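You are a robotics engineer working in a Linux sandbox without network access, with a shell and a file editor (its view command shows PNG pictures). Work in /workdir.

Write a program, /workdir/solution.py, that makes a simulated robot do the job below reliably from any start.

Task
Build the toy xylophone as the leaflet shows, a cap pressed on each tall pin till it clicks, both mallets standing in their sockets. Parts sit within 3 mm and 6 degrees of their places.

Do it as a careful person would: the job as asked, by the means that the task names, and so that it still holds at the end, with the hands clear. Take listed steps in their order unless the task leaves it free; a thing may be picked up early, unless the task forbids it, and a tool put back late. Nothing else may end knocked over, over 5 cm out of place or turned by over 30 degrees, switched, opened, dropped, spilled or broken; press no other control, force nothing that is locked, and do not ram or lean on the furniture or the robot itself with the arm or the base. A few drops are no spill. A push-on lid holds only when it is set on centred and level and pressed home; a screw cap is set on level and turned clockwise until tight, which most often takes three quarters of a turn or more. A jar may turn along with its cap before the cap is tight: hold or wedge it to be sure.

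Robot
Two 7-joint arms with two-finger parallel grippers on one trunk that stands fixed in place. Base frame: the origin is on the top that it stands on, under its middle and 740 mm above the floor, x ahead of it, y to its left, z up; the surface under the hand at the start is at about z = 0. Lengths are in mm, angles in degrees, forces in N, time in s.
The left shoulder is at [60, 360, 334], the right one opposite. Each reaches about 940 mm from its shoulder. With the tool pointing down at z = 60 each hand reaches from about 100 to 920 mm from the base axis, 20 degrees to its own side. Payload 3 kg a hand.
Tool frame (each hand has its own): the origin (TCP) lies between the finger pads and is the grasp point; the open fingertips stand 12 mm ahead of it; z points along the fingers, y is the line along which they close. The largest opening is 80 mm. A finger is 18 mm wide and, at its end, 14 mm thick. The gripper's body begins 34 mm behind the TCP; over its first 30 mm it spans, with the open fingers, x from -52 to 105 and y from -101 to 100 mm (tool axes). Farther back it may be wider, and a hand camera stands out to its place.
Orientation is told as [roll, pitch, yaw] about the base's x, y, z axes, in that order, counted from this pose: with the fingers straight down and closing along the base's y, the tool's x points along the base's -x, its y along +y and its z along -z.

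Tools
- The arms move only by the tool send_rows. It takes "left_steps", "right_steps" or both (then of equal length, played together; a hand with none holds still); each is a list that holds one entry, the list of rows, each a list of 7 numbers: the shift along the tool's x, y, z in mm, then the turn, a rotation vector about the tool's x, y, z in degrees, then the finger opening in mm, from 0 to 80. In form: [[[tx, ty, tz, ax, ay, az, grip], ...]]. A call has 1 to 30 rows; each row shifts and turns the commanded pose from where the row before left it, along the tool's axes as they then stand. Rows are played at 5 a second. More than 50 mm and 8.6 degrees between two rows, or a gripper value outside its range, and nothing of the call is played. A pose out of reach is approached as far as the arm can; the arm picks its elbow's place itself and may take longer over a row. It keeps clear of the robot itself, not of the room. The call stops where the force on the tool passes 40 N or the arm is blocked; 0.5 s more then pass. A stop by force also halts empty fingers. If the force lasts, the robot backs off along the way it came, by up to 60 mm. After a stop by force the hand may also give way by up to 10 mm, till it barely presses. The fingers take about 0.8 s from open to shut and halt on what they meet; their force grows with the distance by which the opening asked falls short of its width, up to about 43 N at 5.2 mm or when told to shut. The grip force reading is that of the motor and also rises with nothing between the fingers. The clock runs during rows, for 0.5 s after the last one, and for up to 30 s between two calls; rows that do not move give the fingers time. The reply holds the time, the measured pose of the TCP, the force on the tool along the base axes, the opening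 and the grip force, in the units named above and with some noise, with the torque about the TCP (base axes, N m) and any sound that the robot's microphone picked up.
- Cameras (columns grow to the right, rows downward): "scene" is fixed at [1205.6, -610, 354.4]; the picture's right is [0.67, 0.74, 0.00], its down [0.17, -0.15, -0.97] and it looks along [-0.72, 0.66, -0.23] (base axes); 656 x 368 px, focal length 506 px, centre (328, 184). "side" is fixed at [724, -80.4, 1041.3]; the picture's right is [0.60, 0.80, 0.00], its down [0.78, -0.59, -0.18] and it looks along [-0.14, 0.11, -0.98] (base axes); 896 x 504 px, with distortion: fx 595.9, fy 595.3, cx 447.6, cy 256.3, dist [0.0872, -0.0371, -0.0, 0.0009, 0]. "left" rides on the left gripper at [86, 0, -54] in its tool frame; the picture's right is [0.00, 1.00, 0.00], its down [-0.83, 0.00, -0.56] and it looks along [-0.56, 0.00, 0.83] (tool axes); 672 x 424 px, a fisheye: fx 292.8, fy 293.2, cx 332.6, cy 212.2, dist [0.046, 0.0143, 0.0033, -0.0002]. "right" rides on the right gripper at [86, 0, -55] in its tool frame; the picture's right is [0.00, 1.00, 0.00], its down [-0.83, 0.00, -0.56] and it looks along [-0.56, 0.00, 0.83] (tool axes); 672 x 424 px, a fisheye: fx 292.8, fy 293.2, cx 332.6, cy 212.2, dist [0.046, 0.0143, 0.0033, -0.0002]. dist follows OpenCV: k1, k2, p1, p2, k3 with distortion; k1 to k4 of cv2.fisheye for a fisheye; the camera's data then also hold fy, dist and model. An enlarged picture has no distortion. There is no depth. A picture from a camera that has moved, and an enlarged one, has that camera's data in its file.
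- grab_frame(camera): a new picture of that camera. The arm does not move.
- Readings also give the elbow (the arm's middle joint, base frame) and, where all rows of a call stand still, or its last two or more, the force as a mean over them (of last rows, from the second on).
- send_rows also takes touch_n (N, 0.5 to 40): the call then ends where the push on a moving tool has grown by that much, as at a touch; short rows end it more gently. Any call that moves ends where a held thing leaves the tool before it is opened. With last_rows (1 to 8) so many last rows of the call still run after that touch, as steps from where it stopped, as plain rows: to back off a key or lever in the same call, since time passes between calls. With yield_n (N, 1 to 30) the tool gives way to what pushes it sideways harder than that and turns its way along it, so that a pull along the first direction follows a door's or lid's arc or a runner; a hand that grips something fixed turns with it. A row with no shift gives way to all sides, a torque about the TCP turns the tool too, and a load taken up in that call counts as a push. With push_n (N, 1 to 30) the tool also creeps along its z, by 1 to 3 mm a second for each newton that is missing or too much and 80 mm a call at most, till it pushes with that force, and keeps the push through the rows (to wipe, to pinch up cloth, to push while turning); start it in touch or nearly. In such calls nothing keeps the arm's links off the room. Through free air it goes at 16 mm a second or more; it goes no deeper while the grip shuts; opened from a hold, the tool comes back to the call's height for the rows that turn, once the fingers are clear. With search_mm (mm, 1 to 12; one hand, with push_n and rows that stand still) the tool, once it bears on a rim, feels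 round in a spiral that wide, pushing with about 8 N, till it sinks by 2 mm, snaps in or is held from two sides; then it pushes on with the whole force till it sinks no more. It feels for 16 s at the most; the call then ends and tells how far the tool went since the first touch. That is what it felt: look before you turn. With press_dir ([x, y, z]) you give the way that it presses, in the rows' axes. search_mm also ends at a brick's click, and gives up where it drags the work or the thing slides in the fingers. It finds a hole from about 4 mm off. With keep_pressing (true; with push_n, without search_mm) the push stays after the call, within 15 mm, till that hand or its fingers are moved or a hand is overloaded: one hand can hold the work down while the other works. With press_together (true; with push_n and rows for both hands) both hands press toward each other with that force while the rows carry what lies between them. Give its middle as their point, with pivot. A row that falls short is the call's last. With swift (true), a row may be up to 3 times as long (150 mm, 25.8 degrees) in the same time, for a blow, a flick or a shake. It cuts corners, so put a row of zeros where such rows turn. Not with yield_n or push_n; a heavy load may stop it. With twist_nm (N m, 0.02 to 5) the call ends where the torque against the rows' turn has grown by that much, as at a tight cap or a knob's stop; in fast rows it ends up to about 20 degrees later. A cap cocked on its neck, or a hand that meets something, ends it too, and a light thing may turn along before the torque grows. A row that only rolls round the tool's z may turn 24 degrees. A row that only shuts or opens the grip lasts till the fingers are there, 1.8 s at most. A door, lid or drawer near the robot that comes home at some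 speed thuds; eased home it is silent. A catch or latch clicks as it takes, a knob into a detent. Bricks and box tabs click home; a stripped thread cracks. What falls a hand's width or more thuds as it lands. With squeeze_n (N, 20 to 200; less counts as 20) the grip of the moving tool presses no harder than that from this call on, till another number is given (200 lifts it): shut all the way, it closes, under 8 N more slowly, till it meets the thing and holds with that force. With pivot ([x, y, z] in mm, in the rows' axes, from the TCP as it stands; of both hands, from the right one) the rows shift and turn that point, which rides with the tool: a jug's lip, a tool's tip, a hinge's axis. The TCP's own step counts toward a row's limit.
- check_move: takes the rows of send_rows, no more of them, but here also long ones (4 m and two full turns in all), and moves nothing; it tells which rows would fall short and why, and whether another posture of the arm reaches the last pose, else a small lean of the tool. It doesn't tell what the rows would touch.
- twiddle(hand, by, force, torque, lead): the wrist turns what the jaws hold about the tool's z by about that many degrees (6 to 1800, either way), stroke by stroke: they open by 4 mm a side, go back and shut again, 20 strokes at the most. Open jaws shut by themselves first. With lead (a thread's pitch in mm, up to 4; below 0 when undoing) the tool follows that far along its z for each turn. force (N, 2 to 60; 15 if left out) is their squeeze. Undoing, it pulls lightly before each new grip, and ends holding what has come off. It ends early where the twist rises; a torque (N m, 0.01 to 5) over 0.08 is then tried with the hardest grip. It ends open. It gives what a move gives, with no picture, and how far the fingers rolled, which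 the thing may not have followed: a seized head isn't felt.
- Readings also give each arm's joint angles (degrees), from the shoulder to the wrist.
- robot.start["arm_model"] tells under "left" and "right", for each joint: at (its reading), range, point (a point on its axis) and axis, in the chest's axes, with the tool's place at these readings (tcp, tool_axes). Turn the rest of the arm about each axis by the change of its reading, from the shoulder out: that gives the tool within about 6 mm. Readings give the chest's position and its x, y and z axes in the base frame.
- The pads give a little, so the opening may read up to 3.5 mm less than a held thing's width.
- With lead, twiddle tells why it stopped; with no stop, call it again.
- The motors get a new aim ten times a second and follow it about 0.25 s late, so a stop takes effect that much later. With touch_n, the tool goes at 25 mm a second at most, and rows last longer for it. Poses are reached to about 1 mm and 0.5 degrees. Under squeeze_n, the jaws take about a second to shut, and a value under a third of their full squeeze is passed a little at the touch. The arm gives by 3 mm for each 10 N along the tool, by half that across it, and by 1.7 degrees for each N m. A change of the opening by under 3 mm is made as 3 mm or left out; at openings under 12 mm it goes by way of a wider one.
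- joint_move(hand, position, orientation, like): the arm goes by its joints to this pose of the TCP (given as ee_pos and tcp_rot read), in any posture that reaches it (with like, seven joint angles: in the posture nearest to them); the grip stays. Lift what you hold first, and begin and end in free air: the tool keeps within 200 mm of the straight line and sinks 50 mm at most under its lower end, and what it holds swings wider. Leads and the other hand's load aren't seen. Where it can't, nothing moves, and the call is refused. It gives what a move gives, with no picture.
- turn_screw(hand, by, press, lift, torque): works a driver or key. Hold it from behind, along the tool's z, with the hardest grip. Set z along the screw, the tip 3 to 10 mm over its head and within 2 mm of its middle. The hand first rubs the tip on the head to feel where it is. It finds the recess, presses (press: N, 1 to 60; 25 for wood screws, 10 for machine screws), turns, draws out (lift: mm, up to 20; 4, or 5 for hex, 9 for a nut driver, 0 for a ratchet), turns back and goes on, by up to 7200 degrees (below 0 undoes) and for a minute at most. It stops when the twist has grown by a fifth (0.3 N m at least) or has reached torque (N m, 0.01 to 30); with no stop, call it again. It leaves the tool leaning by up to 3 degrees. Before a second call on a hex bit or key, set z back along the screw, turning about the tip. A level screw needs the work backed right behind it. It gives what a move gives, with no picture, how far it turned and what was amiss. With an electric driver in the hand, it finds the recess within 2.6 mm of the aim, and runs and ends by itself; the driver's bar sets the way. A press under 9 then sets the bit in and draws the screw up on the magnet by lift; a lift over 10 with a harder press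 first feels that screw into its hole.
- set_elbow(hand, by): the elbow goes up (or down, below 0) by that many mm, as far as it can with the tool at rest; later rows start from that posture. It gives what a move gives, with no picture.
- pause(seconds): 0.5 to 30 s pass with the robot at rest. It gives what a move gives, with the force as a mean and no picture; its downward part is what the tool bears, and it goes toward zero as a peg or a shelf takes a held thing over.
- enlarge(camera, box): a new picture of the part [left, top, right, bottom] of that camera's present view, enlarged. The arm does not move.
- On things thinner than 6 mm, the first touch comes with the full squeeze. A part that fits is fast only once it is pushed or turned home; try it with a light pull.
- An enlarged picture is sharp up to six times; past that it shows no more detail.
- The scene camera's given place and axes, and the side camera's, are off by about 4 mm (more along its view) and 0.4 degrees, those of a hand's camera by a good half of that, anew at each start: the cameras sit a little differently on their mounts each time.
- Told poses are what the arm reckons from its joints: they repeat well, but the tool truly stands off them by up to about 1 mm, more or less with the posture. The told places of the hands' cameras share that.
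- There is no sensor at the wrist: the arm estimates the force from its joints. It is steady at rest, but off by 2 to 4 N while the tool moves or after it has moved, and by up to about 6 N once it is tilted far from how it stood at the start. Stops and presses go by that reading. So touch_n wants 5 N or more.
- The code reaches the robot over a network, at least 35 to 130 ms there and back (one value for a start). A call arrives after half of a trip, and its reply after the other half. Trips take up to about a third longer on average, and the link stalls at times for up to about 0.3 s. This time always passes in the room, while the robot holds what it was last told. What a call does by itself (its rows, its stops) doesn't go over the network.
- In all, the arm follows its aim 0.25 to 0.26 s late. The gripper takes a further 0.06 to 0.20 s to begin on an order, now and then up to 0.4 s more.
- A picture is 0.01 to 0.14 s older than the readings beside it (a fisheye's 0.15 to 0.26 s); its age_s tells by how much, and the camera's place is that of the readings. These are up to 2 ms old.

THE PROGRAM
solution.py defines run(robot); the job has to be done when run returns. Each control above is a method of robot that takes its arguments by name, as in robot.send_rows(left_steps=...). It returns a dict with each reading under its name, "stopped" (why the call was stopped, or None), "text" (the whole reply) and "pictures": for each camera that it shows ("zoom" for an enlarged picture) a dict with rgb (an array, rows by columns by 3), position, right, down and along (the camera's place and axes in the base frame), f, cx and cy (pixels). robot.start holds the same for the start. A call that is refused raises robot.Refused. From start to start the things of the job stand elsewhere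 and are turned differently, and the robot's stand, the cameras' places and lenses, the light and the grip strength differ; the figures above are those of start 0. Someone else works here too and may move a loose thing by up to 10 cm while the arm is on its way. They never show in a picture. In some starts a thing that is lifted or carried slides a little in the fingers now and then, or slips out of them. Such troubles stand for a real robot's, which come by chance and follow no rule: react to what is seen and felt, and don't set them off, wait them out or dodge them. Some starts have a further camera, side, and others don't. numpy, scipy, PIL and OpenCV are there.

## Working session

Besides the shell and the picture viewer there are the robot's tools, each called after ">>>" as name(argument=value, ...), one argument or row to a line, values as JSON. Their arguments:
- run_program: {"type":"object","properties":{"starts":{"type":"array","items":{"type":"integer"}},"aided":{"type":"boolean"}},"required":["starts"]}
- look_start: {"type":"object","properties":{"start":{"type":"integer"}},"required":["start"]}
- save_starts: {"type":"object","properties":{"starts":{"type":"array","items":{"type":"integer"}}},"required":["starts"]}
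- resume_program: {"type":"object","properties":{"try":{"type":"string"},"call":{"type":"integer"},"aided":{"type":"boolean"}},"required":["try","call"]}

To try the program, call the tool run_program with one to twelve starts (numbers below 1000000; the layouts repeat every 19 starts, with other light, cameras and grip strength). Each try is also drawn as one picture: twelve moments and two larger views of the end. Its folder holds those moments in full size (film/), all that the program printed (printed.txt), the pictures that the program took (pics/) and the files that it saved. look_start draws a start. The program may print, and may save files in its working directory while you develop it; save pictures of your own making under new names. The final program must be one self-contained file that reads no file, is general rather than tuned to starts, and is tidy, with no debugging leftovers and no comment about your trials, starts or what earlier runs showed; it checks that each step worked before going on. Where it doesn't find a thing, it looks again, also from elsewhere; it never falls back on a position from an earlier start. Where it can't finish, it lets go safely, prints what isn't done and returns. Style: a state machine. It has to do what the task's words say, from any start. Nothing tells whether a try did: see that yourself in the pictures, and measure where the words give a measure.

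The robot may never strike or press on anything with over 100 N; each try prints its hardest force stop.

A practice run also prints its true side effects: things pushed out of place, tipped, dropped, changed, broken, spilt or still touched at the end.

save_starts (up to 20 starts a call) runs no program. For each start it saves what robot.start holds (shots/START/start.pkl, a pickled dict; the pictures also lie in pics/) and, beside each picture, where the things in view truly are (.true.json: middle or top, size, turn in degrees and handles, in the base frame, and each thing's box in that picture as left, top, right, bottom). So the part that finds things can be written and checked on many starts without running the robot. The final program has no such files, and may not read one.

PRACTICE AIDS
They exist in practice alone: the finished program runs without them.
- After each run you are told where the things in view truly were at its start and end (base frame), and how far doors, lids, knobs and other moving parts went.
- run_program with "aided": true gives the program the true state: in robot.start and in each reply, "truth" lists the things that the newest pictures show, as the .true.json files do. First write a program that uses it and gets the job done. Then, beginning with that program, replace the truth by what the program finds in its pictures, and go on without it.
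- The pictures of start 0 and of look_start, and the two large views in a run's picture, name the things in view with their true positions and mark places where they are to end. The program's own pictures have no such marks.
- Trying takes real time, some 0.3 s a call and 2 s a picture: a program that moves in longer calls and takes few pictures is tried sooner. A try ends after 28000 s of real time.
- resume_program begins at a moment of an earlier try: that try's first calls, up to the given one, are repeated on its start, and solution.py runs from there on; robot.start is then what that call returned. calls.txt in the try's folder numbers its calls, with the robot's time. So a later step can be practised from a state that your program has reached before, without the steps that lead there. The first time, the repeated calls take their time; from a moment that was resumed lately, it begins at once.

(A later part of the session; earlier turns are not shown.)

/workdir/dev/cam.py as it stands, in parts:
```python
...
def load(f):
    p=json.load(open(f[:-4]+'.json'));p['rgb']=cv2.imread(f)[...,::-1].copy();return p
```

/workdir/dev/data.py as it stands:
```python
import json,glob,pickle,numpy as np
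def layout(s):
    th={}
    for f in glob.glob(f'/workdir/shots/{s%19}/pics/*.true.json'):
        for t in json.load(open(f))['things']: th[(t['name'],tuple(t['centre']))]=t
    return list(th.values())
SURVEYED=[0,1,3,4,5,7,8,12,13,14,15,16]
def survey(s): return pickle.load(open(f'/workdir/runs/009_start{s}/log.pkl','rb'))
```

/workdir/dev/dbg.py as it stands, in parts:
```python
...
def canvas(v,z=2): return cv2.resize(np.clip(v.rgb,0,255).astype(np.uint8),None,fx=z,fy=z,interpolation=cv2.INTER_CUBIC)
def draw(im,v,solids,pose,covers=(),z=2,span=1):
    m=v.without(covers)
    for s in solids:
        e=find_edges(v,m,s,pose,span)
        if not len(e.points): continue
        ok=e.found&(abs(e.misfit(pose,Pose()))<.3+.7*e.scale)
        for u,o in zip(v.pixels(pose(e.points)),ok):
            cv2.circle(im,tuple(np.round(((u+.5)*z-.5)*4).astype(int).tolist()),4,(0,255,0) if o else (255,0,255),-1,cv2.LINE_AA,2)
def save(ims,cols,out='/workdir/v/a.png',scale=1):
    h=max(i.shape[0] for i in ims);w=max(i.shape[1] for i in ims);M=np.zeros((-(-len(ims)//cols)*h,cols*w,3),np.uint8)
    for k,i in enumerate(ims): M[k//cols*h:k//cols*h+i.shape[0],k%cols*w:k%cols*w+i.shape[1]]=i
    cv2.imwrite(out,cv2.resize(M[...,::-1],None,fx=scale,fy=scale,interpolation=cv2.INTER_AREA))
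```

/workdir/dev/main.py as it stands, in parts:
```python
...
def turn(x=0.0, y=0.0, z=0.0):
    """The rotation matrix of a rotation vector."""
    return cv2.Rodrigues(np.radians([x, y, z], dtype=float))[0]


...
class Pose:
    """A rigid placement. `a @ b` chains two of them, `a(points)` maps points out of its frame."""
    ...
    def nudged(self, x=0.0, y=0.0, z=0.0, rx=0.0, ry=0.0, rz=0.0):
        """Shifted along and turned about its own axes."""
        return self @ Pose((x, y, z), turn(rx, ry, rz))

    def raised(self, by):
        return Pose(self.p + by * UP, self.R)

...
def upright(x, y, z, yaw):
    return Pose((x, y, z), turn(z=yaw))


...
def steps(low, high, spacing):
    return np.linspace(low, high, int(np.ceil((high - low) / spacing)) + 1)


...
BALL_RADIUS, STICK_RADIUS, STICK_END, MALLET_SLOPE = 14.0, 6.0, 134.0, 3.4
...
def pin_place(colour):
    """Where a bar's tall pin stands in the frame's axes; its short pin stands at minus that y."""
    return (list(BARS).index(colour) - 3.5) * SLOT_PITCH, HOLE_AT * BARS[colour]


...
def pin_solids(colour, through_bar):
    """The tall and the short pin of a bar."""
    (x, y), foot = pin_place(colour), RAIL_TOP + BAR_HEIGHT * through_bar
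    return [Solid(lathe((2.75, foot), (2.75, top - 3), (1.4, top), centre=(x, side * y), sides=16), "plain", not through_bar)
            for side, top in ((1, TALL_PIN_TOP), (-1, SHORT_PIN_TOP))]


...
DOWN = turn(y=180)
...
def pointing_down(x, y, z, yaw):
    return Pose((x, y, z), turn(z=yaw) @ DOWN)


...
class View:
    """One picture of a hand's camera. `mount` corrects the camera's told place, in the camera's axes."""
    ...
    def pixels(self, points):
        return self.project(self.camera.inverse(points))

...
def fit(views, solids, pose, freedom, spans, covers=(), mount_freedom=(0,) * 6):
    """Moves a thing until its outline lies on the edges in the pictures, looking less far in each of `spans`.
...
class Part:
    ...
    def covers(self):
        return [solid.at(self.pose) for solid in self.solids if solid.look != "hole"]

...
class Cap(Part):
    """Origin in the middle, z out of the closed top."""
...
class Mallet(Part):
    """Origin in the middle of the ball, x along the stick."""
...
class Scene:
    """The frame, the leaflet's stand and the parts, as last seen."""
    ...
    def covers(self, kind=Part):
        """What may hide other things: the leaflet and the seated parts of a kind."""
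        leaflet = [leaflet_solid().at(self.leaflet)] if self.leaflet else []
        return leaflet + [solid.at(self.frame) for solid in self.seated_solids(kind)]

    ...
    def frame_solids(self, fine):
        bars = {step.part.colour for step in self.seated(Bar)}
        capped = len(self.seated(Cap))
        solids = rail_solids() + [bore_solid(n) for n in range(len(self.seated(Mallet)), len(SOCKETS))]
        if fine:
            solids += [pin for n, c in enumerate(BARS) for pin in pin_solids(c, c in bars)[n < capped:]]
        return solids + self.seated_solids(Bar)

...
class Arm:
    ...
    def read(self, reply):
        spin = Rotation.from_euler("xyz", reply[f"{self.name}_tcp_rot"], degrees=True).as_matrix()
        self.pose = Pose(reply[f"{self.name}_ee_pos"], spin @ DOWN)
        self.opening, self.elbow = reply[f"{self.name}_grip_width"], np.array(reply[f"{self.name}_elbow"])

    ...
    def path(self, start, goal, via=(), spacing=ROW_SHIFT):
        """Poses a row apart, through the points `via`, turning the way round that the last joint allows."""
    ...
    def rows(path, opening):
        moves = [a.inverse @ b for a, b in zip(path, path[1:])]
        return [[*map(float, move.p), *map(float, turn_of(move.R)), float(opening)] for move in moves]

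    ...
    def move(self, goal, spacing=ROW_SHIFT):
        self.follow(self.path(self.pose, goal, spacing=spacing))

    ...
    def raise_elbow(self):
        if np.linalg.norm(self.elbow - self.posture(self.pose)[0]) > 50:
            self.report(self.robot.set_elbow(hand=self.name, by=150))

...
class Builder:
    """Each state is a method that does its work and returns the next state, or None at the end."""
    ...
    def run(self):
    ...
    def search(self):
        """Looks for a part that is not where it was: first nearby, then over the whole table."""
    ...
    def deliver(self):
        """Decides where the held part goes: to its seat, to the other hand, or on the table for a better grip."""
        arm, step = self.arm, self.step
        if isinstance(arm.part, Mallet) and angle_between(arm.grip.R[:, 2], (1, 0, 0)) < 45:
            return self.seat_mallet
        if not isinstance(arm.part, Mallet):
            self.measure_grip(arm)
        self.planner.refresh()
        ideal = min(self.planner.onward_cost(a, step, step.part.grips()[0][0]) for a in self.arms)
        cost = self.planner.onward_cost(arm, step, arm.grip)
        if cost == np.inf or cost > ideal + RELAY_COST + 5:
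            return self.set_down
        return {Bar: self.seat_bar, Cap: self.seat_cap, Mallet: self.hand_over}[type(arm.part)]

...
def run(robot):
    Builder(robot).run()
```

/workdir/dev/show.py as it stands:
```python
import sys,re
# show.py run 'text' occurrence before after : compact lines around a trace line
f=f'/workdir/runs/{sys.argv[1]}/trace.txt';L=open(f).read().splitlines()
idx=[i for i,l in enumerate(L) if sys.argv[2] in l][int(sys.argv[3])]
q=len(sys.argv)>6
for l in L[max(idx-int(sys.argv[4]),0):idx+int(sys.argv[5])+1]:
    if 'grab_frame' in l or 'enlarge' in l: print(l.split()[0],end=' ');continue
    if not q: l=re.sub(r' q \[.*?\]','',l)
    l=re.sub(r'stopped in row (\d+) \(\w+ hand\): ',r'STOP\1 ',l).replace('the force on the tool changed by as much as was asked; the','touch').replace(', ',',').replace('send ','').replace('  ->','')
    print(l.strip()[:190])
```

```bash
cd /workdir && cat >> dev/dbg.py <<'E'
import re,ast,os
def records(run):
    """every picture of a run with what the trace says about that moment"""
    d=f'/workdir/runs/{run}';fs=[f for f in sorted(glob.glob(d+'/pics/*.png'),key=lambda f:int(os.path.basename(f).split('_')[0])) if not os.path.basename(f).startswith('000')]
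    out=[];tool={};op={};mount={'left':Pose(),'right':Pose()};st=words='';cam=None
    for i,l in enumerate(open(d+'/trace.txt')):
        if l.startswith('STATE'): m=re.match(r'STATE (\S+) (.*) (left|right) t=',l);st,words=m.group(1),m.group(2)
        m=re.match(r'  #\d+ (?:send|set_|join) (l|r) .*-> (\[.*?\]) (\[.*?\]) w (\S+)',l)
        if m:
            h={'l':'left','r':'right'}[m.group(1)];tool[h]=Pose(ast.literal_eval(m.group(2)),Rotation.from_euler('xyz',ast.literal_eval(m.group(3)),degrees=True).as_matrix()@DOWN);op[h]=float(m.group(4))
        m=re.match(r'  #(\d+) (grab_frame|enlarge) (\w+)',l)
        if m:
            cam=m.group(3);out.append(dict(call=int(m.group(1)),file=fs[len(out)],state=st,words=words,arm=cam,tool=tool[cam],opening=op[cam],mount=mount[cam],zoom=m.group(2)=='enlarge',fits=[],after=[]))
        elif out:
            m=re.match(r'    fit (\S+) (\[.*?\]) y(\S+) .* s(\S+) f',l)
            if m: out[-1]['fits'].append((m.group(1),ast.literal_eval(m.group(2)),float(m.group(3)),float(m.group(4))))
            else: out[-1]['after'].append(l)
        m=re.search(r'mount \[(.*?)\] \[(.*?)\]',l)
        if m: mount[cam]=mount[cam]@Pose(np.array(m.group(1).split(),float),turn(*np.array(m.group(2).split(),float)))
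    return out
def view_of(r):
    p=json.load(open(r['file'][:-4]+'.json'));p['rgb']=cv2.imread(r['file'])[...,::-1].copy()
    return View(p,r['tool'],r['opening'],r['mount'])
def scene_at(r,frame,plus=0):
    sc=Scene();sc.frame=frame
    k=[s.words for s in sc.steps].index(r['words'])+plus
    for s in sc.steps[:k]: s.done=True
    return sc
def frame_of(r):
    f=[f for f in r['fits'] if f[0]=='track_frame'][-1];return upright(*f[1],f[2])
E
cd dev; cat > t9.py <<'E'
from dbg import *
ims=[]
for run in('016_start2','016_start3','016_start4','016_start6'):
    R=records(run)
    for a,b in zip(R,R[1:]):
        if a['state']=='seat_cap' and a['zoom'] and any('touch_n' in l for l in b['after']):
            v=view_of(a);F=frame_of(b);c=a['words'].split()[4]
            pin=pin_solids(c,True)[0];cap=Cap(Pose(a['fits'][-1][1]))
            f=fit([v],[pin],F,(1.5,1.5,0,0,0,0),(2,1.2,.7,.5),cap.covers())
            l=[l for l in b['after'] if 'touch_n' in l][0];p=np.array(ast.literal_eval(re.search(r'-> (\[.*?\])',l).group(1)))
            capxy=p+cap.pose.p-a['tool'].p;pp=np.r_[pin_place(c),0]
            e0=(capxy-F(pp))@a['tool'].R;e1=(capxy-f.pose(pp))@a['tool'].R
            print(run[-1],c[:3],a['arm'][0],'z%.1f'%capxy[2],'frame',e0[:2].round(1),'pin',e1[:2].round(1),'n%d s%.2f'%(f.length,f.support))
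            if len(ims)<24 and run[-1] in '34':
                im=canvas(v,2);draw(im,v,[pin],f.pose,cap.covers(),z=2,span=.5);u=(v.pixels(F(pp+(0,0,46)))*2).astype(int);ims.append(im[u[1]-60:u[1]+60,u[0]-60:u[0]+60])
r=[r for r in records('016_start4') if r['call']==662][0];v=view_of(r);i1=canvas(v,1)
r=[r for r in records('016_start5') if r['call']==607][0];v=view_of(r);F=frame_of(r);sc=scene_at(r,F);i2=canvas(v,1);draw(i2,v,sc.frame_solids(True),F,sc.covers((Cap,)),z=1)
save(ims,12);A=cv2.imread('/workdir/v/a.png')[...,::-1];save([i1,i2],2);B=cv2.imread('/workdir/v/a.png')[...,::-1]
W=max(A.shape[1],B.shape[1]);cv2.imwrite('/workdir/v/a.png',np.vstack([np.pad(x,((0,0),(0,W-x.shape[1]),(0,0))) for x in(A,B)])[...,::-1])
E
python3 t9.py
```

```text
2 red r z49.6 frame [ 0.3 -0.6] pin [ 0.1 -0.2] n19 s0.95
2 ora r z49.6 frame [ 0.2 -0.6] pin [ 0.1 -0.3] n19 s1.00
2 yel r z49.6 frame [0.6 0.2] pin [0.5 0.3] n19 s0.95
2 gre r z56.2 frame [-0.5  0.5] pin [-0.7  0.6] n19 s0.95
2 gre r z55.4 frame [-0.5 -0.3] pin [-0.5 -0.2] n19 s1.00
2 tea r z55.4 frame [ 0.5 -0.1] pin [ 0.4 -0.1] n17 s0.94
2 tea r z49.8 frame [ 0.3 -0.2] pin [ 0.1 -0.3] n18 s1.00
2 blu r z55.9 frame [ 0.3 -0. ] pin [-0.2  0. ] n19 s0.95
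2 blu r z55.8 frame [0.9 0.6] pin [0.3 0.6] n19 s1.00
2 pur r z49.5 frame [-0.   0.7] pin [-0.1 -0.1] n19 s0.84
2 pin l z57.4 frame [ 5.4 -0.2] pin [ 4.5 -0. ] n19 s0.95
2 pin l z50.1 frame [-0.5 -0.1] pin [-1.2  0.1] n19 s0.95
3 red r z50.0 frame [0.2 0. ] pin [0.6 0.2] n19 s0.89
3 ora r z50.4 frame [0.1 0.6] pin [0.2 0.4] n19 s1.00
3 yel r z58.0 frame [0.6 0.1] pin [ 0.8 -0.2] n19 s0.89
3 yel r z57.5 frame [0.1 0.1] pin [ 0.5 -0.4] n19 s0.89
3 gre r z55.9 frame [ 0.2 -0.1] pin [-0.6 -0.5] n19 s0.79
3 gre r z50.5 frame [0.2 0.2] pin [-0.3  0. ] n19 s0.95
3 tea r z57.0 frame [0.8 0.1] pin [0.8 0. ] n19 s1.00
3 tea r z58.5 frame [-0.3 -1. ] pin [-0.5 -1.2] n19 s1.00
3 blu r z52.6 frame [4.3 0. ] pin [ 4.2 -0.1] n16 s0.75
3 pur r z50.6 frame [1.2 1. ] pin [0.6 0.3] n17 s0.88
3 pin r z60.5 frame [ 0.2 -1.2] pin [-0.1 -1.6] n17 s0.88
3 pin r z60.1 frame [-0.6 -0.5] pin [-0.9 -1.7] n17 s0.71
4 red r z54.7 frame [7.2 0.8] pin [7.6 0.5] n14 s0.79
4 red r z56.2 frame [1.7 0.1] pin [1.8 0.1] n19 s0.84
4 ora r z49.7 frame [-0.7 -0.4] pin [-0.9 -0.1] n19 s0.84
4 yel r z50.3 frame [-0.2 -0.3] pin [-0.1 -0.2] n19 s0.89
4 gre r z49.6 frame [-0.4  0.1] pin [-0.7  0.3] n19 s0.89
4 tea r z49.6 frame [ 0.1 -0.2] pin [-0.1  0.3] n19 s0.95
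4 blu r z49.6 frame [ 0.2 -0.1] pin [-0.1  0.3] n19 s0.89
4 pur r z49.8 frame [5.7 0.7] pin [5.3 0.3] n16 s0.62
4 pin r z58.3 frame [7.1 1.2] pin [6.8 0.2] n19 s0.79
4 pin r z50.5 frame [0.5 0.2] pin [ 0.2 -0.3] n16 s0.75
6 red r z49.8 frame [-0.4 -0.1] pin [-0.6 -0.1] n19 s0.84
6 ora r z56.3 frame [-0.9  0.2] pin [-0.4  0.4] n19 s0.95
6 ora r z50.5 frame [-0.5  0.5] pin [-0.5  0.3] n19 s0.89
6 yel r z49.8 frame [ 0.2 -0.2] pin [-0.2 -0.2] n16 s1.00
6 gre r z49.8 frame [0.7 0.2] pin [0.3 0. ] n16 s0.81
6 tea l z49.9 frame [-0.2  0.7] pin [-0.9  0.7] n19 s0.95
6 blu l z49.9 frame [-0.3  0.1] pin [-0.9  0. ] n19 s0.95
6 pur r z56.4 frame [-0.7 -0.2] pin [-1.2 -0.4] n19 s0.84
6 pur r z50.0 frame [ 0.2 -0.1] pin [-0.4  0.2] n19 s0.79
6 pin r z49.8 frame [ 0.1 -0.3] pin [-0.3 -0.5] n19 s0.74
```

View /workdir/v/a.png

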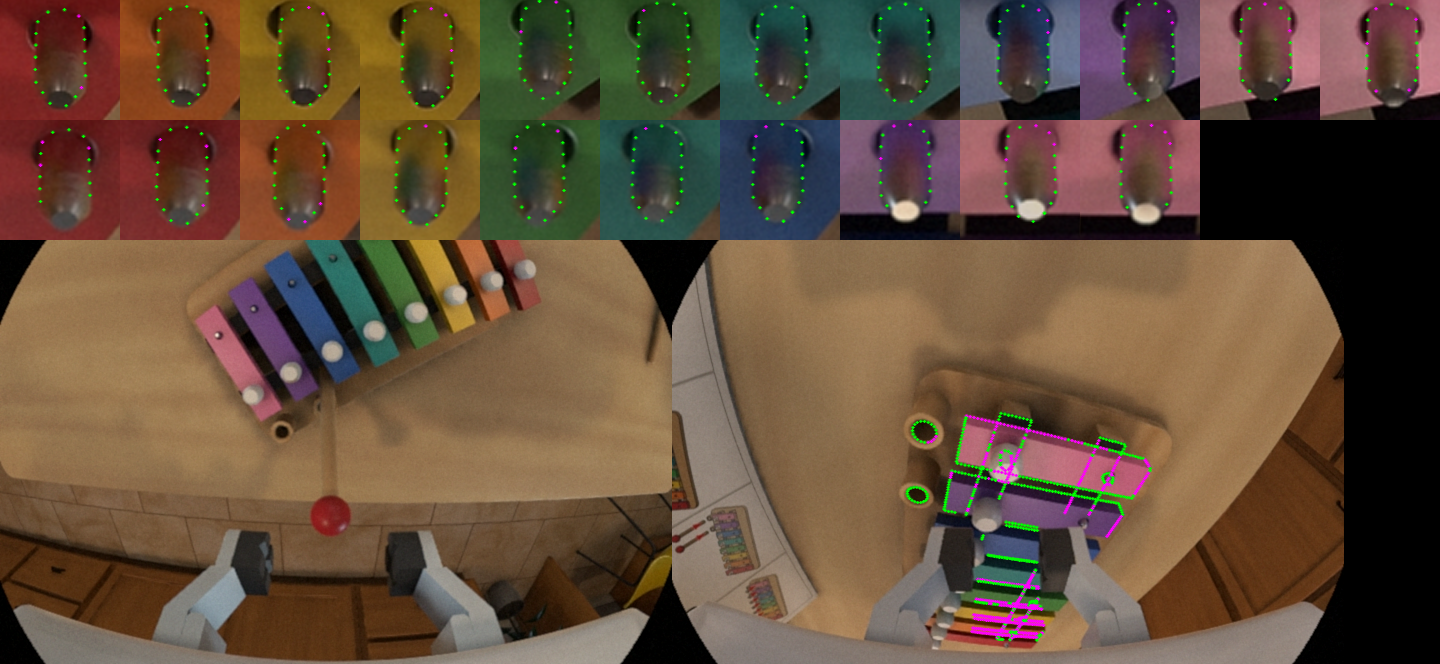

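```bash
cd /workdir/dev; cat > t10.py <<'E'
from dbg import *
ims=[]
for run in('016_start4','016_start2','016_start3','016_start6'):
    for r in records(run):
        if r['state']=='seat_mallet' and r['zoom'] and len(ims)<14:
            v=view_of(r);im=canvas(v,1);m=r['tool']@Mallet.by_ball.inverse
            for lean in(-10,0,10):
                u=v.pixels((r['tool'].nudged(ry=lean)@Mallet.by_ball.inverse)(np.array([[STICK_END,0,0]])))[0];cv2.line(im,(int(u[0])+40,int(u[1])),(int(u[0])+55,int(u[1])),(0,255,0) if lean==0 else (255,0,0) if lean>0 else (0,0,255),2)
            cv2.putText(im,run[-1]+' %d'%r['call'],(240,80),0,.6,(255,255,0),2);ims.append(im[60:540,236:436])
save(ims,7)
E
python3 t10.py
```

```text
(no output)
```

View /workdir/v/a.png

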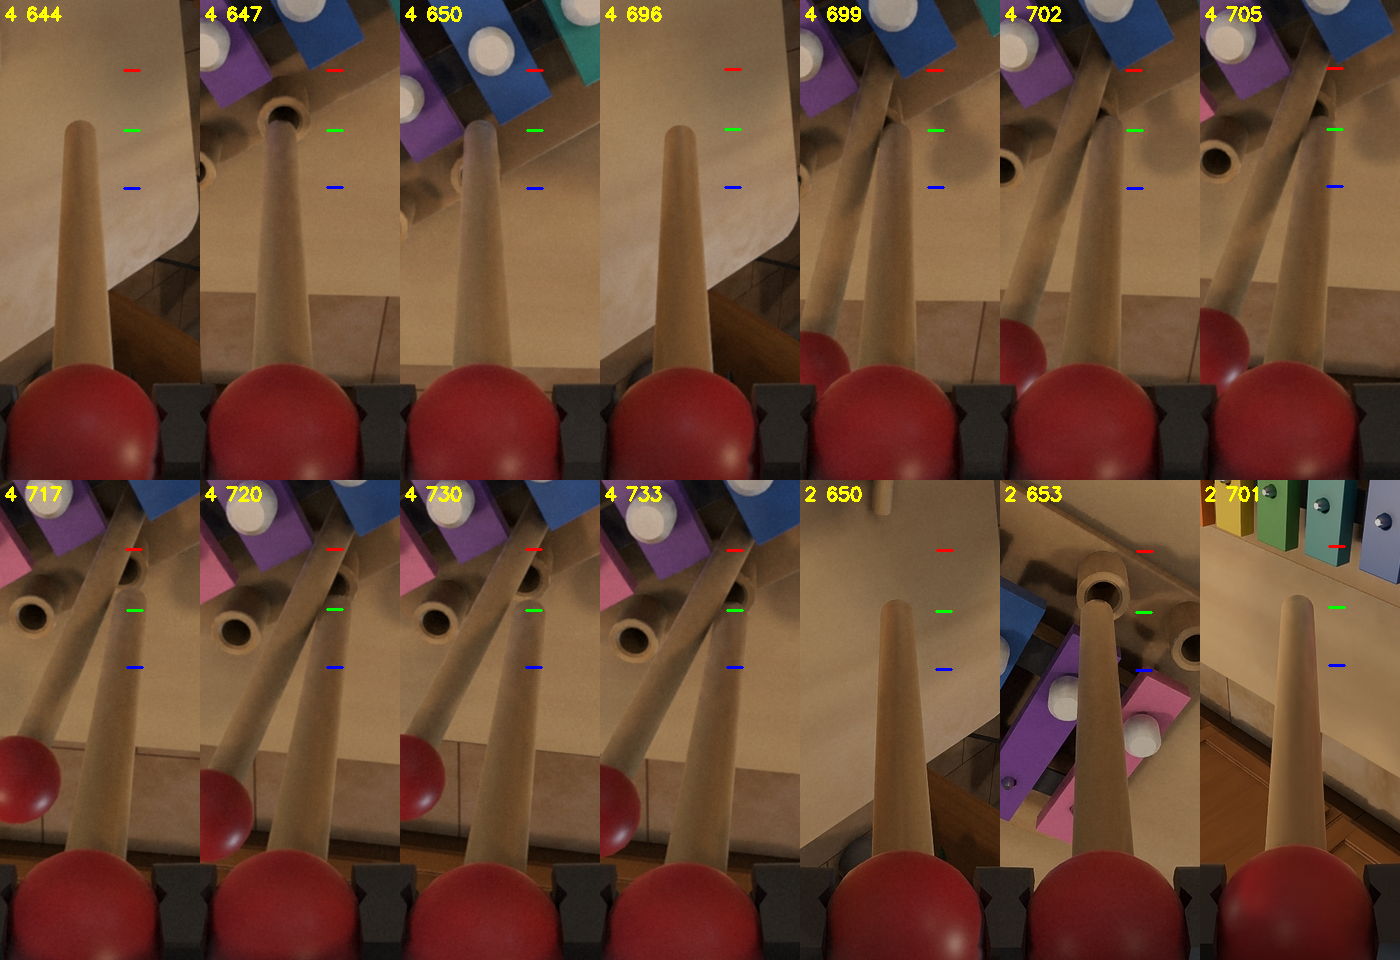

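```bash
cd /workdir; cat > dev/slips.py <<'E'
import sys,re,glob,ast,numpy as np
for d in sys.argv[1:]:
  for f in sorted(glob.glob(f'/workdir/runs/{d}*/trace.txt')):
    L=open(f).read().splitlines();out=[];i=0
    while i<len(L):
        l=L[i]
        if l.startswith('STATE'): st=l[6:]
        if 'fit measure_grip' in l:
            j=i
            while 'fit measure_grip' in L[j]: j+=1
            m=re.search(r' d (\[.*?\]) (\[.*?\]) n\d+ s(\S+)',l);d=np.array(ast.literal_eval(m.group(1)));r=np.array(ast.literal_eval(m.group(2)))
            if abs(d).max()>1.8 or abs(r).max()>2.5 or float(m.group(3))<.65: out.append('%s %s %s %s s%s'%(L[i-1].split()[0],st[:24],d.round(1).tolist(),r.round(0).tolist(),m.group(3)))
            i=j;continue
        i+=1
    print(f.split('/')[-2]);[print('   ',o) for o in out[:8]]
E
python3 dev/slips.py 015 016; python3 dev/show.py 016_start6 "finger touched" 0 8 3 | cut -c1-150;  python3 dev/show.py 016_start6 "STATE set_down" 1 3 0 | cut -c1-150; grep "way " runs/016_start6/trace.txt | awk '$4>8' | cut -c1-120 | head -12
```

```text
015_start0
015_start1
    #527 deliver a cap on the pur [-0.6, -0.0, 0.0] [-0.0, -0.0, -0.0] s0.41
016_start2
    #587 seat_cap a cap on the pi [0.4, -0.1, -0.0] [0.0, 0.0, 0.0] s0.55
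016_start3
    #710 deliver the teal bar on  [-3.1, 0.2, -0.7] [-0.0, 3.0, -0.0] s0.30
    #906 deliver a cap on the ora [-0.8, -0.1, 0.0] [0.0, 0.0, -0.0] s0.56
    #939 deliver a cap on the yel [-1.2, -0.0, 0.0] [0.0, 0.0, 0.0] s0.46
    #1028 deliver a cap on the tea [0.2, -0.0, -0.0] [0.0, 0.0, 0.0] s0.58
016_start4
    #583 seat_cap a cap on the pi [-0.4, 0.0, 0.0] [0.0, -0.0, 0.0] s0.62
016_start5
016_start6
016_start7
fit grasp [601.4,278.4,5.0] y-0.0 t0.0 d [-0.14,0.06,0.0] [0.0,0.0,-0.0] n181 s1.00 f1.00
#205 l 2 [613.2,280.2,33.8] [0.2,10.0,0.2] w 30.0 F [0.2,0.0,0.0]
#206 l 2 [613.4,280.5,31.4] [-0.2,9.7,-0.3] w 30.0 F [1.0,-0.6,0.6]
#207 l 2 [614.1,280.3,29.4] [0.0,10.3,0.0] w 30.0 F [1.4,0.1,0.0]
#208 l 2 [613.2,280.4,30.6] [0.0,10.2,0.0] w 30.0 F [1.4,0.1,-0.7]
#209 l 2 [612.8,280.6,29.4] [-0.1,9.8,0.0] w 30.0 F [0.9,0.2,-0.2]
#210 l 2 [613.8,280.4,29.3] [-0.1,9.8,0.0] w 30.0 F [0.4,0.3,-0.3]
#211 l 5 {'touch_n': 7} -> [614.4,280.2,23.7] [0.1,10.0,-0.1] w 30.0 F [0.0,0.6,0.5] STOP4 touch commanded pose now li
TROUBLE a finger touched something beside the blue bar
STATE recover the blue bar on its pins left t=243 cpu=27
#212 l 3 [613.3,280.1,38.8] [0.2,10.0,-0.1] w 30.0 F [1.0,-0.1,-1.6]
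#213 l 3 [613.9,280.0,94.6] [0.2,10.0,0.0] w 30.0 F [0.3,-1.2,-1.5]
STATE deliver a cap on the purple bar's tall pin left t=648 cpu=63
#577 fit measure_grip [672.8,119.4,78.2] y149.9 t0.0 d [-0.71,-0.03,0.03] [-0.0,0.0,0.0] n35 s0.89 f0.71
STATE set_down a cap on the purple bar's tall pin left t=648 cpu=63
    way left cost 27.7 [613.5, 280.2, 15.7] y179.9 t10.0 open 30.0 grip [12.0, 0.0, 10.7] y180.0 t10.0
    way left cost 26.6 [613.5, 280.3, 15.7] y180.0 t10.0 open 30.0 grip [12.0, 0.0, 10.7] y180.0 t10.0
    way left cost 25.3 [613.5, 280.6, 15.7] y-180.0 t10.0 open 30.0 grip [12.0, 0.0, 10.7] y180.0 t10.0
    way left cost 25.8 [613.5, 280.5, 15.7] y179.9 t10.0 open 30.0 grip [12.0, 0.0, 10.7] y180.0 t10.0
    way left cost 20.2 [605.0, 242.3, 15.0] y179.8 t0.0 open 30.0 grip [0.0, 0.0, 10.0] y180.0 t0.0
    way left cost 19.2 [605.1, 242.2, 15.0] y179.8 t0.0 open 30.0 grip [0.0, 0.0, 10.0] y180.0 t0.0
    way left cost 14.8 [673.0, 119.9, 15.5] y150.0 t0.0 open 28.0 grip [0.0, 0.0, 8.0] y150.0 t0.0
    way left cost 14.2 [672.8, 119.3, 15.5] y150.0 t0.0 open 28.0 grip [0.0, 0.0, 8.0] y150.0 t0.0
    way left cost 15.7 [671.8, 195.6, 15.5] y150.0 t0.0 open 28.0 grip [0.0, 0.0, 8.0] y150.0 t0.0
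    way left cost 14.2 [671.5, 196.3, 15.5] y150.0 t0.0 open 28.0 grip [0.0, 0.0, 8.0] y150.0 t0.0
```

```bash
cd /workdir; awk '/STATE choose the green/{p=1} /TROUBLE/{if(p)exit} p' runs/016_start7/trace.txt | tail -n +1 > /tmp/a.txt; grep -c check /tmp/a.txt; grep check /tmp/a.txt | sed 's/#[0-9]*//; s/[0-9][0-9]*/N/g' | sort | uniq -c | sort -rn | head -5 | cut -c1-260; grep check /tmp/a.txt | sed -n '1p;100p' | cut -c1-260; grep -v check /tmp/a.txt | tail -4 | cut -c1-170; python3 dev/show.py 016_start3 "STATE aim the teal" 0 5 6 q | cut -c1-200; grep "way " runs/016_start3/trace.txt | awk '$4>8' | cut -c1-120 | uniq | head -12
```

```text
360
     48    check right hand would fall short: row N (row N: the arm would meet the other arm; short by N.N mm and N.N degrees; no clear posture reaches the last pose from here; it does with the tool turned by [N.N
     44    check right hand would fall short: row N, N (row N: the arm would meet the robot's body; short by N.N mm and N.N degrees; no clear posture reaches the last pose from here)
     42    check right hand would fall short: row N, N (row N: the arm would meet the robot's body; short by N.N mm and N.N degrees; no clear posture reaches the last pose from here; it does with the tool turned b
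     41    check right hand would fall short: row N, N (row N: the arm would meet the other arm; short by N.N mm and N.N degrees; no clear posture reaches the last pose from here; it does with the tool turned by [
     33    check right hand would fall short: row N, N, N, N, N (row N: the arm would meet the robot's body; short by N.N mm and N.N degrees; no clear posture reaches the last pose from here)
  #193 check right hand would fall short: row 12, 13, 14, 15, 16 (row 12: the arm would meet the robot's body; short by 8.0 mm and 0.0 degrees; no clear posture reaches the last pose from here; it does with the to
  #292 check right hand would fall short: row 24, 25 (row 24: the arm would meet the other arm; short by 10.0 mm and 4.0 degrees; no clear posture reaches the last pose from here; it does with the tool turned by [
STATE choose the green bar on its pins right t=228 cpu=23
#434 check right hand would fall short: row 13,14,15,16,17 (row 13: the arm would meet the robot's body; short by 37.0 mm and 3.0 degrees; no clear posture reaches the last pose from here)
#435 check right hand would fall short: row 13,14 (row 13: the arm would meet the robot's body; short by 37.0 mm and 3.0 degrees; no clear posture reaches the last pose from here)
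#437 r 19 [227.0,342.0,101.4] [0.0,-10.3,-143.0] w 50.1 F [2.5,0.1,-0.9] q [37,76,67,69,-58,80,-119]
#438 set_ r 0 {'hand': 'right','by': 150} -> [227.1,342.3,101.4] [0.0,-10.3,-143.0] w 50.1 F [1.0,0.2,-0.7] q [38,76,67,69,-58,80,-119]
way right cost 29.8 [228.1,342.7,15.7] y36.7 t10.0 open 31.0 grip [49.3,0.0,10.7] y-0.0 t10.0
STATE aim the teal bar on its pins right t=208 cpu=26
#439 #440 check right hand would fall short: row 1 (row 1: the arm would meet the other arm; short by 24.0 mm and 1.0 degrees; no clear posture reaches the last pose from here; it does with the t
#441 check right hand would fall short: row 1 (row 1: the arm would meet the other arm; short by 24.0 mm and 1.0 degrees; no clear posture reaches the last pose from here; it does with the t
#442 check right hand would fall short: row 3 (row 3: the arm would meet the other arm; short by 24.0 mm and 1.0 degrees; no clear posture reaches the last pose from here; it does with the t
#443 check right hand would fall short: row 3 (row 3: the arm would meet the other arm; short by 24.0 mm and 1.0 degrees; no clear posture reaches the last pose from here; it does with the t
#444 check right hand would fall short: row 8,9,10,11,12,13 (row 8: the arm would meet the other arm; short by 20.0 mm and 0.0 degrees; no clear posture reaches the last pose from here; it d
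    way right cost 10.2 [152.5, 133.1, 15.0] y-134.9 t0.0 open 30.0 grip [0.0, 0.0, 10.0] y180.0 t0.0
    way right cost 29.8 [228.1, 342.7, 15.7] y36.7 t10.0 open 31.0 grip [49.3, 0.0, 10.7] y-0.0 t10.0
    way right cost 29.5 [223.5, 346.9, 15.7] y36.4 t10.0 open 31.0 grip [49.3, 0.0, 10.7] y-0.0 t10.0
    way right cost 9.1 [62.0, 174.0, 16.6] y32.1 t6.6 open 24.0 grip [55.0, 0.0, 5.9] y-0.0 t10.0
    way right cost 9.7 [51.9, 177.7, 17.6] y33.2 t16.6 open 24.0 grip [55.0, 0.0, 6.9] y-0.0 t20.0
    way right cost 20.7 [39.6, 169.7, 17.5] y33.2 t6.6 open 24.0 grip [40.0, 0.0, 5.9] y-0.0 t10.0
    way right cost 20.7 [39.4, 169.6, 17.6] y33.2 t6.6 open 24.0 grip [40.0, 0.0, 5.9] y-0.0 t10.0
```

```bash
cd /workdir; cat dev/xbase.py | head -40; python3 - <<'E'
import sys;sys.path.insert(0,'dev')
from data import *
for s in (3,7,8,16,18):
    print(s,[(t['name'][:5],t['centre'][:2],t['yaw']) for t in layout(s) if t['name'][:4] in('teal','blue') or 'mallet' in t['name']])
st=pickle.load(open('shots/7/start.pkl','rb'));print(st['arm_model']['left']['range'])
E
ls runs/016_start7/film; grep -n "send_rows" runs/016_start7/calls.txt | awk '$2>225 && $2<232' | head -3
```

```text
import numpy as np, cv2, time, pickle
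from scipy.spatial.transform import Rotation as Rot
R0=np.diag([-1.,1,-1])
def rot_of(rpy): return Rot.from_euler('xyz',rpy,degrees=True).as_matrix()@R0
def rpy_of(R): return Rot.from_matrix(R@R0).as_euler('xyz',degrees=True)
def yawR(y): return rot_of([0,0,y])
class Arm:
    def __init__(s,robot,name):
        s.r=robot;s.n=name;s.last=robot.start;s.sync();s.g=float(np.clip(robot.start[name+'_grip_width'],0,80))
    def sync(s):
        s.p=np.array(s.last[s.n+'_ee_pos'],float);s.R=rot_of(s.last[s.n+'_tcp_rot'])
    def rows(s,p,R,g,step=40,astep=8):
        p=np.array(p,float)
        rv=Rot.from_matrix(s.R.T@R).as_rotvec()
        n=int(max(1,np.ceil(np.linalg.norm(p-s.p)/step),np.ceil(np.degrees(np.linalg.norm(rv))/astep)))
        out=[];Rc=s.R.copy();d=(p-s.p)/n
        for i in range(n):
            out.append([*map(float,Rc.T@d),*map(float,np.degrees(rv/n)),float(g)])
            Rc=Rc@Rot.from_rotvec(rv/n).as_matrix()
        s.p=p;s.R=R;s.g=g
        return out
    def go(s,p=None,R=None,g=None,step=40,tag='',still=0,**k):
        rows=s.rows(s.p if p is None else p,s.R if R is None else R,s.g if g is None else g,step)
        rows+=[[0,0,0,0,0,0,float(s.g)]]*still
        while rows:
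            s.last=s.r.send_rows(**{s.n+'_steps':[rows[:30]]},**k);rows=rows[30:]
        l=s.last
        if l['stopped'] or 'push_n' in k: s.sync()
        if tag or (l['stopped'] and 'touch_n' not in k):
            print(tag,s.n,l[s.n+'_ee_pos'],l[s.n+'_tcp_rot'],'F',l[s.n+'_force'],'w',l[s.n+'_grip_width'],l[s.n+'_grasp_force'],l['stopped'],'t',l['t'],l[s.n+'_joint angles'],l[s.n+'_elbow'],[x for x in l['text'].split('\n') if 'sound' in x.lower() or 'heard' in x.lower() or 'click' in x.lower()])
        return l
    def exact(s,p,R=None,n=2):
        s.go(p,R,still=1)
        for i in range(n):
            e=np.array(p)-s.last[s.n+'_ee_pos']
            if abs(e).max()<.25: break
            s.go(s.p+e*.8,still=1)
def snap(robot,cam,P,half):
    c=robot.start['pictures'][cam];A=np.array([c['right'],c['down'],c['along']]);q=A@(np.array(P)-c['position'])
    u,v=c['cx']+c['f']*q[0]/q[2],c['cy']+c['f']*q[1]/q[2];h=half*c['f']/q[2]
3 [('teal ', [185.0, 318.0], -53.0), ('blue ', [238.0, 295.0], -44.0), ('xylop', [121.0, 163.0], -45.0), ('xylop', [56.0, 180.0], -57.0)]
7 [('teal ', [206.0, 333.0], -41.0), ('blue ', [262.0, 312.0], -50.0), ('xylop', [121.0, 163.0], -45.0), ('xylop', [68.0, 196.0], -49.0)]
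8 [('teal ', [313.0, 313.0], 48.0), ('blue ', [230.0, 272.0], -45.0), ('xylop', [121.0, 163.0], -45.0), ('xylop', [69.0, 189.0], -44.0)]
16 [('teal ', [216.0, 326.0], -41.0), ('blue ', [230.0, 272.0], -45.0), ('xylop', [121.0, 163.0], -45.0), ('xylop', [52.0, 157.0], -48.0)]
18 [('teal ', [224.0, 348.0], -44.0), ('blue ', [234.0, 287.0], -47.0), ('xylop', [121.0, 163.0], -45.0), ('xylop', [106.0, 238.0], -38.0)]
[[-164.0, 164.0], [-99.0, 99.0], [-164.0, 164.0], [6.0, 174.0], [-164.0, 164.0], [-33.0, 179.0], [-209.0, 119.0]]
00_0s.png
01_43s.png
02_68s.png
03_104s.png
04_130s.png
05_182s.png
06_225s.png
07_311s.png
08_383s.png
09_527s.png
10_616s.png
11_715s.png
190:190 225.3 s send_rows
191:191 226.5 s send_rows
192:192 228.1 s send_rows
```

View /workdir/runs/016_start3/film.png

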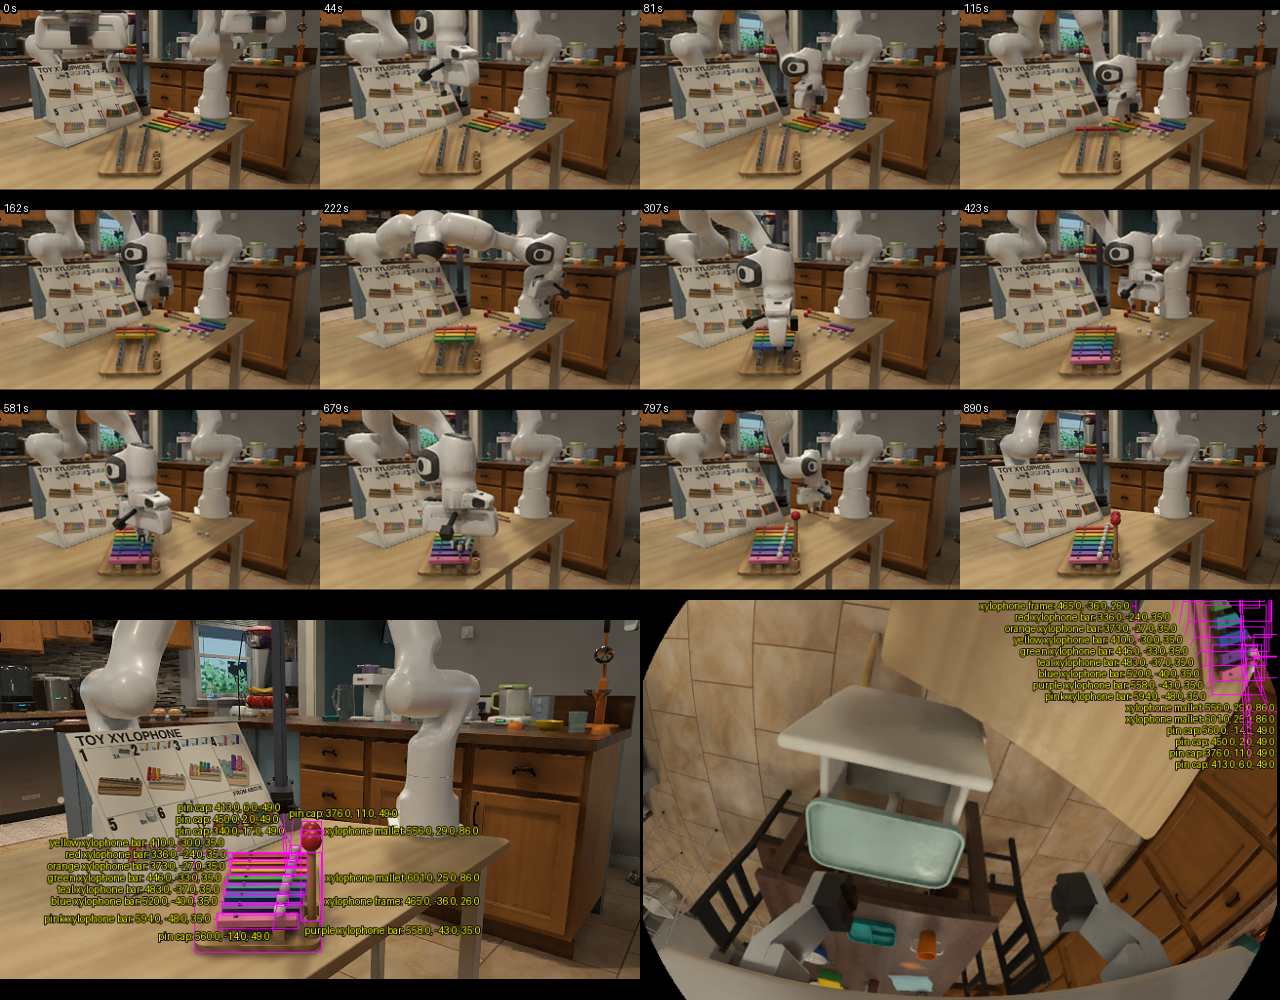

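```bash
cd /workdir; cat > dev/x4.py <<'E'
def run(robot):
    b=Builder(robot);L,R=b.arms
    for a in b.arms: a.move(a.pose.raised(400-a.pose.p[2]))
    bars={3:(185,318,37),7:(206,333,49),16:(216,326,49),18:(224,348,46)}
    def code(arm,tool):
        p=arm.path(arm.pose,tool.raised(85))+arm.path(tool.raised(85),tool)[1:]
        p=[p[i] for i in np.unique(np.linspace(0,len(p)-1,12).round().astype(int))]
        t=robot.check_move(**{arm.name+'_steps':[arm.rows(p,30)]})['text']
        if 'fall short' not in t: return '+'
        c='b' if "robot's body" in t else 'o' if 'other arm' in t else 's' if 'itself' in t else 'r'
        return c if 'no clear posture' in t else c.upper()
    def table(arm,label,keys,pitches,rolls=(0,)):
        for k in keys:
            x,y,yaw=bars[k];P=upright(x,y,5,yaw);out=[]
            for roll in rolls:
              for flip in(0,180):
                for along in(0,30,52):
                    # pitch>0: wrist towards the bar's +x end
                    out.append(''.join(code(arm,P@Pose((along,0,10),turn(x=roll)@turn(y=pt)@turn(z=flip)@DOWN)) for pt in pitches))
                out.append('|')
            print(label,k,' '.join(out))
    L.move(L.park);R.move(pointing_down(400,0,400,60));R.move(pointing_down(340,250,220,45));print(R.elbow,L.elbow)
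    table(R,'R',bars,(-30,-15,0,15))
    R.move(pointing_down(400,0,400,60))
    L.move(pointing_down(150,760,480,80));R.move(pointing_down(340,250,220,45));print(R.elbow,L.elbow)
    table(R,'R2',bars,(-30,-15,0,15))
    R.move(pointing_down(400,0,400,60));R.move(R.park);L.move(L.park);L.move(pointing_down(400,360,220,0));L.raise_elbow();print(L.elbow)
    table(L,'L',(7,18),(0,15,30,40),(0,15,30))
E
cat dev/main.py dev/x4.py > solution.py
```

```text
(no output)
```

>>> run_program(
  starts=[7],
)

```text
start 7: the program ran to its end; ended at 56 s after 348 calls; force stops 0; side effects: none; picture: runs/017_start7/film.png
truly, at the start (base frame, mm): xylophone frame middle [457.0, -69.0, 26.0], turned 134.0 degrees; red xylophone bar middle [148.0, 134.0, 5.0], turned -45.0 degrees; orange xylophone bar middle [177.0, 106.0, 5.0], turned -45.0 degrees; yellow xylophone bar middle [212.0, 85.0, 5.0], turned -45.0 degrees; green xylophone bar middle [247.0, 34.0, 5.0], turned -32.0 degrees; teal xylophone bar middle [206.0, 333.0, 5.0], turned -41.0 degrees; blue xylophone bar middle [262.0, 312.0, 5.0], turned -50.0 degrees; purple xylophone bar middle [258.0, 244.0, 5.0], turned -45.0 degrees; pink xylophone bar middle [272.0, 202.0, 5.0], turned -45.0 degrees; xylophone mallet middle [121.0, 163.0, 10.0], turned -45.0 degrees; xylophone mallet middle [68.0, 196.0, 10.0], turned -49.0 degrees; pin cap middle [390.0, 218.0, 8.0], turned 108.0 degrees; pin cap middle [370.0, 129.0, 8.0], turned 167.0 degrees; pin cap middle [335.0, 152.0, 8.0], turned -59.0 degrees; pin cap middle [347.0, 195.0, 8.0], turned -180.0 degrees; pin cap middle [419.0, 144.0, 8.0], turned 146.0 degrees
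truly, at the end (base frame, mm): xylophone frame middle [457.0, -69.0, 26.0], turned 134.0 degrees; red xylophone bar middle [148.0, 134.0, 5.0], turned -45.0 degrees; orange xylophone bar middle [177.0, 106.0, 5.0], turned -45.0 degrees; yellow xylophone bar middle [212.0, 85.0, 5.0], turned -45.0 degrees; green xylophone bar middle [247.0, 34.0, 5.0], turned -32.0 degrees; teal xylophone bar middle [206.0, 333.0, 5.0], turned -41.0 degrees; blue xylophone bar middle [262.0, 312.0, 5.0], turned -50.0 degrees; purple xylophone bar middle [258.0, 244.0, 5.0], turned -45.0 degrees; pink xylophone bar middle [272.0, 202.0, 5.0], turned -45.0 degrees; xylophone mallet middle [121.0, 163.0, 10.0], turned -45.0 degrees; xylophone mallet middle [68.0, 196.0, 10.0], turned -49.0 degrees; pin cap middle [390.0, 218.0, 8.0], turned 108.0 degrees; pin cap middle [370.0, 129.0, 8.0], turned 167.0 degrees; pin cap middle [335.0, 152.0, 8.0], turned -59.0 degrees; pin cap middle [347.0, 195.0, 8.0], turned -180.0 degrees; pin cap middle [419.0, 144.0, 8.0], turned 146.0 degrees
[ 193.2 -178.   570. ] [-20.9 357.  650. ]
R 3 oooo oooo ooob | oooo ooo+ ooO+ |
R 7 oobo oboO obOr | oooo oooO obOr |
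R 16 obbb obO+ o+O+ | oobo obb+ ob++ |
R 18 oboO o+O+ O+Or | oooO obO+ o++r |
[ 196.  -180.1  571. ] [-46.  322.  641.1]
R2 3 oooo oooo oooo | oooo oooO ooOO |
R2 7 oooo oooo ooOo | oooo oooO ooOo |
R2 16 oooo ooOo oOOo | oooo oooO ooOo |
R2 18 oooo oOOo OoOo | oooO ooOo oOOo |
[-10.  360.1 653.1]
L 7 bbbb bB++ BB++ | bbbb bB++ BB++ | bbbB BB++ BB++ | bbbB BB++ BB++ | bbbb B+++ ++++ | bbbb B+++ B+++ |
L 18 bB++ BB++ BB++ | bBB+ BB++ BB++ | bB++ BB++ B+++ | BB++ B+++ B+++ | B+++ ++++ ++++ | B+++ ++++ ++++ |
```

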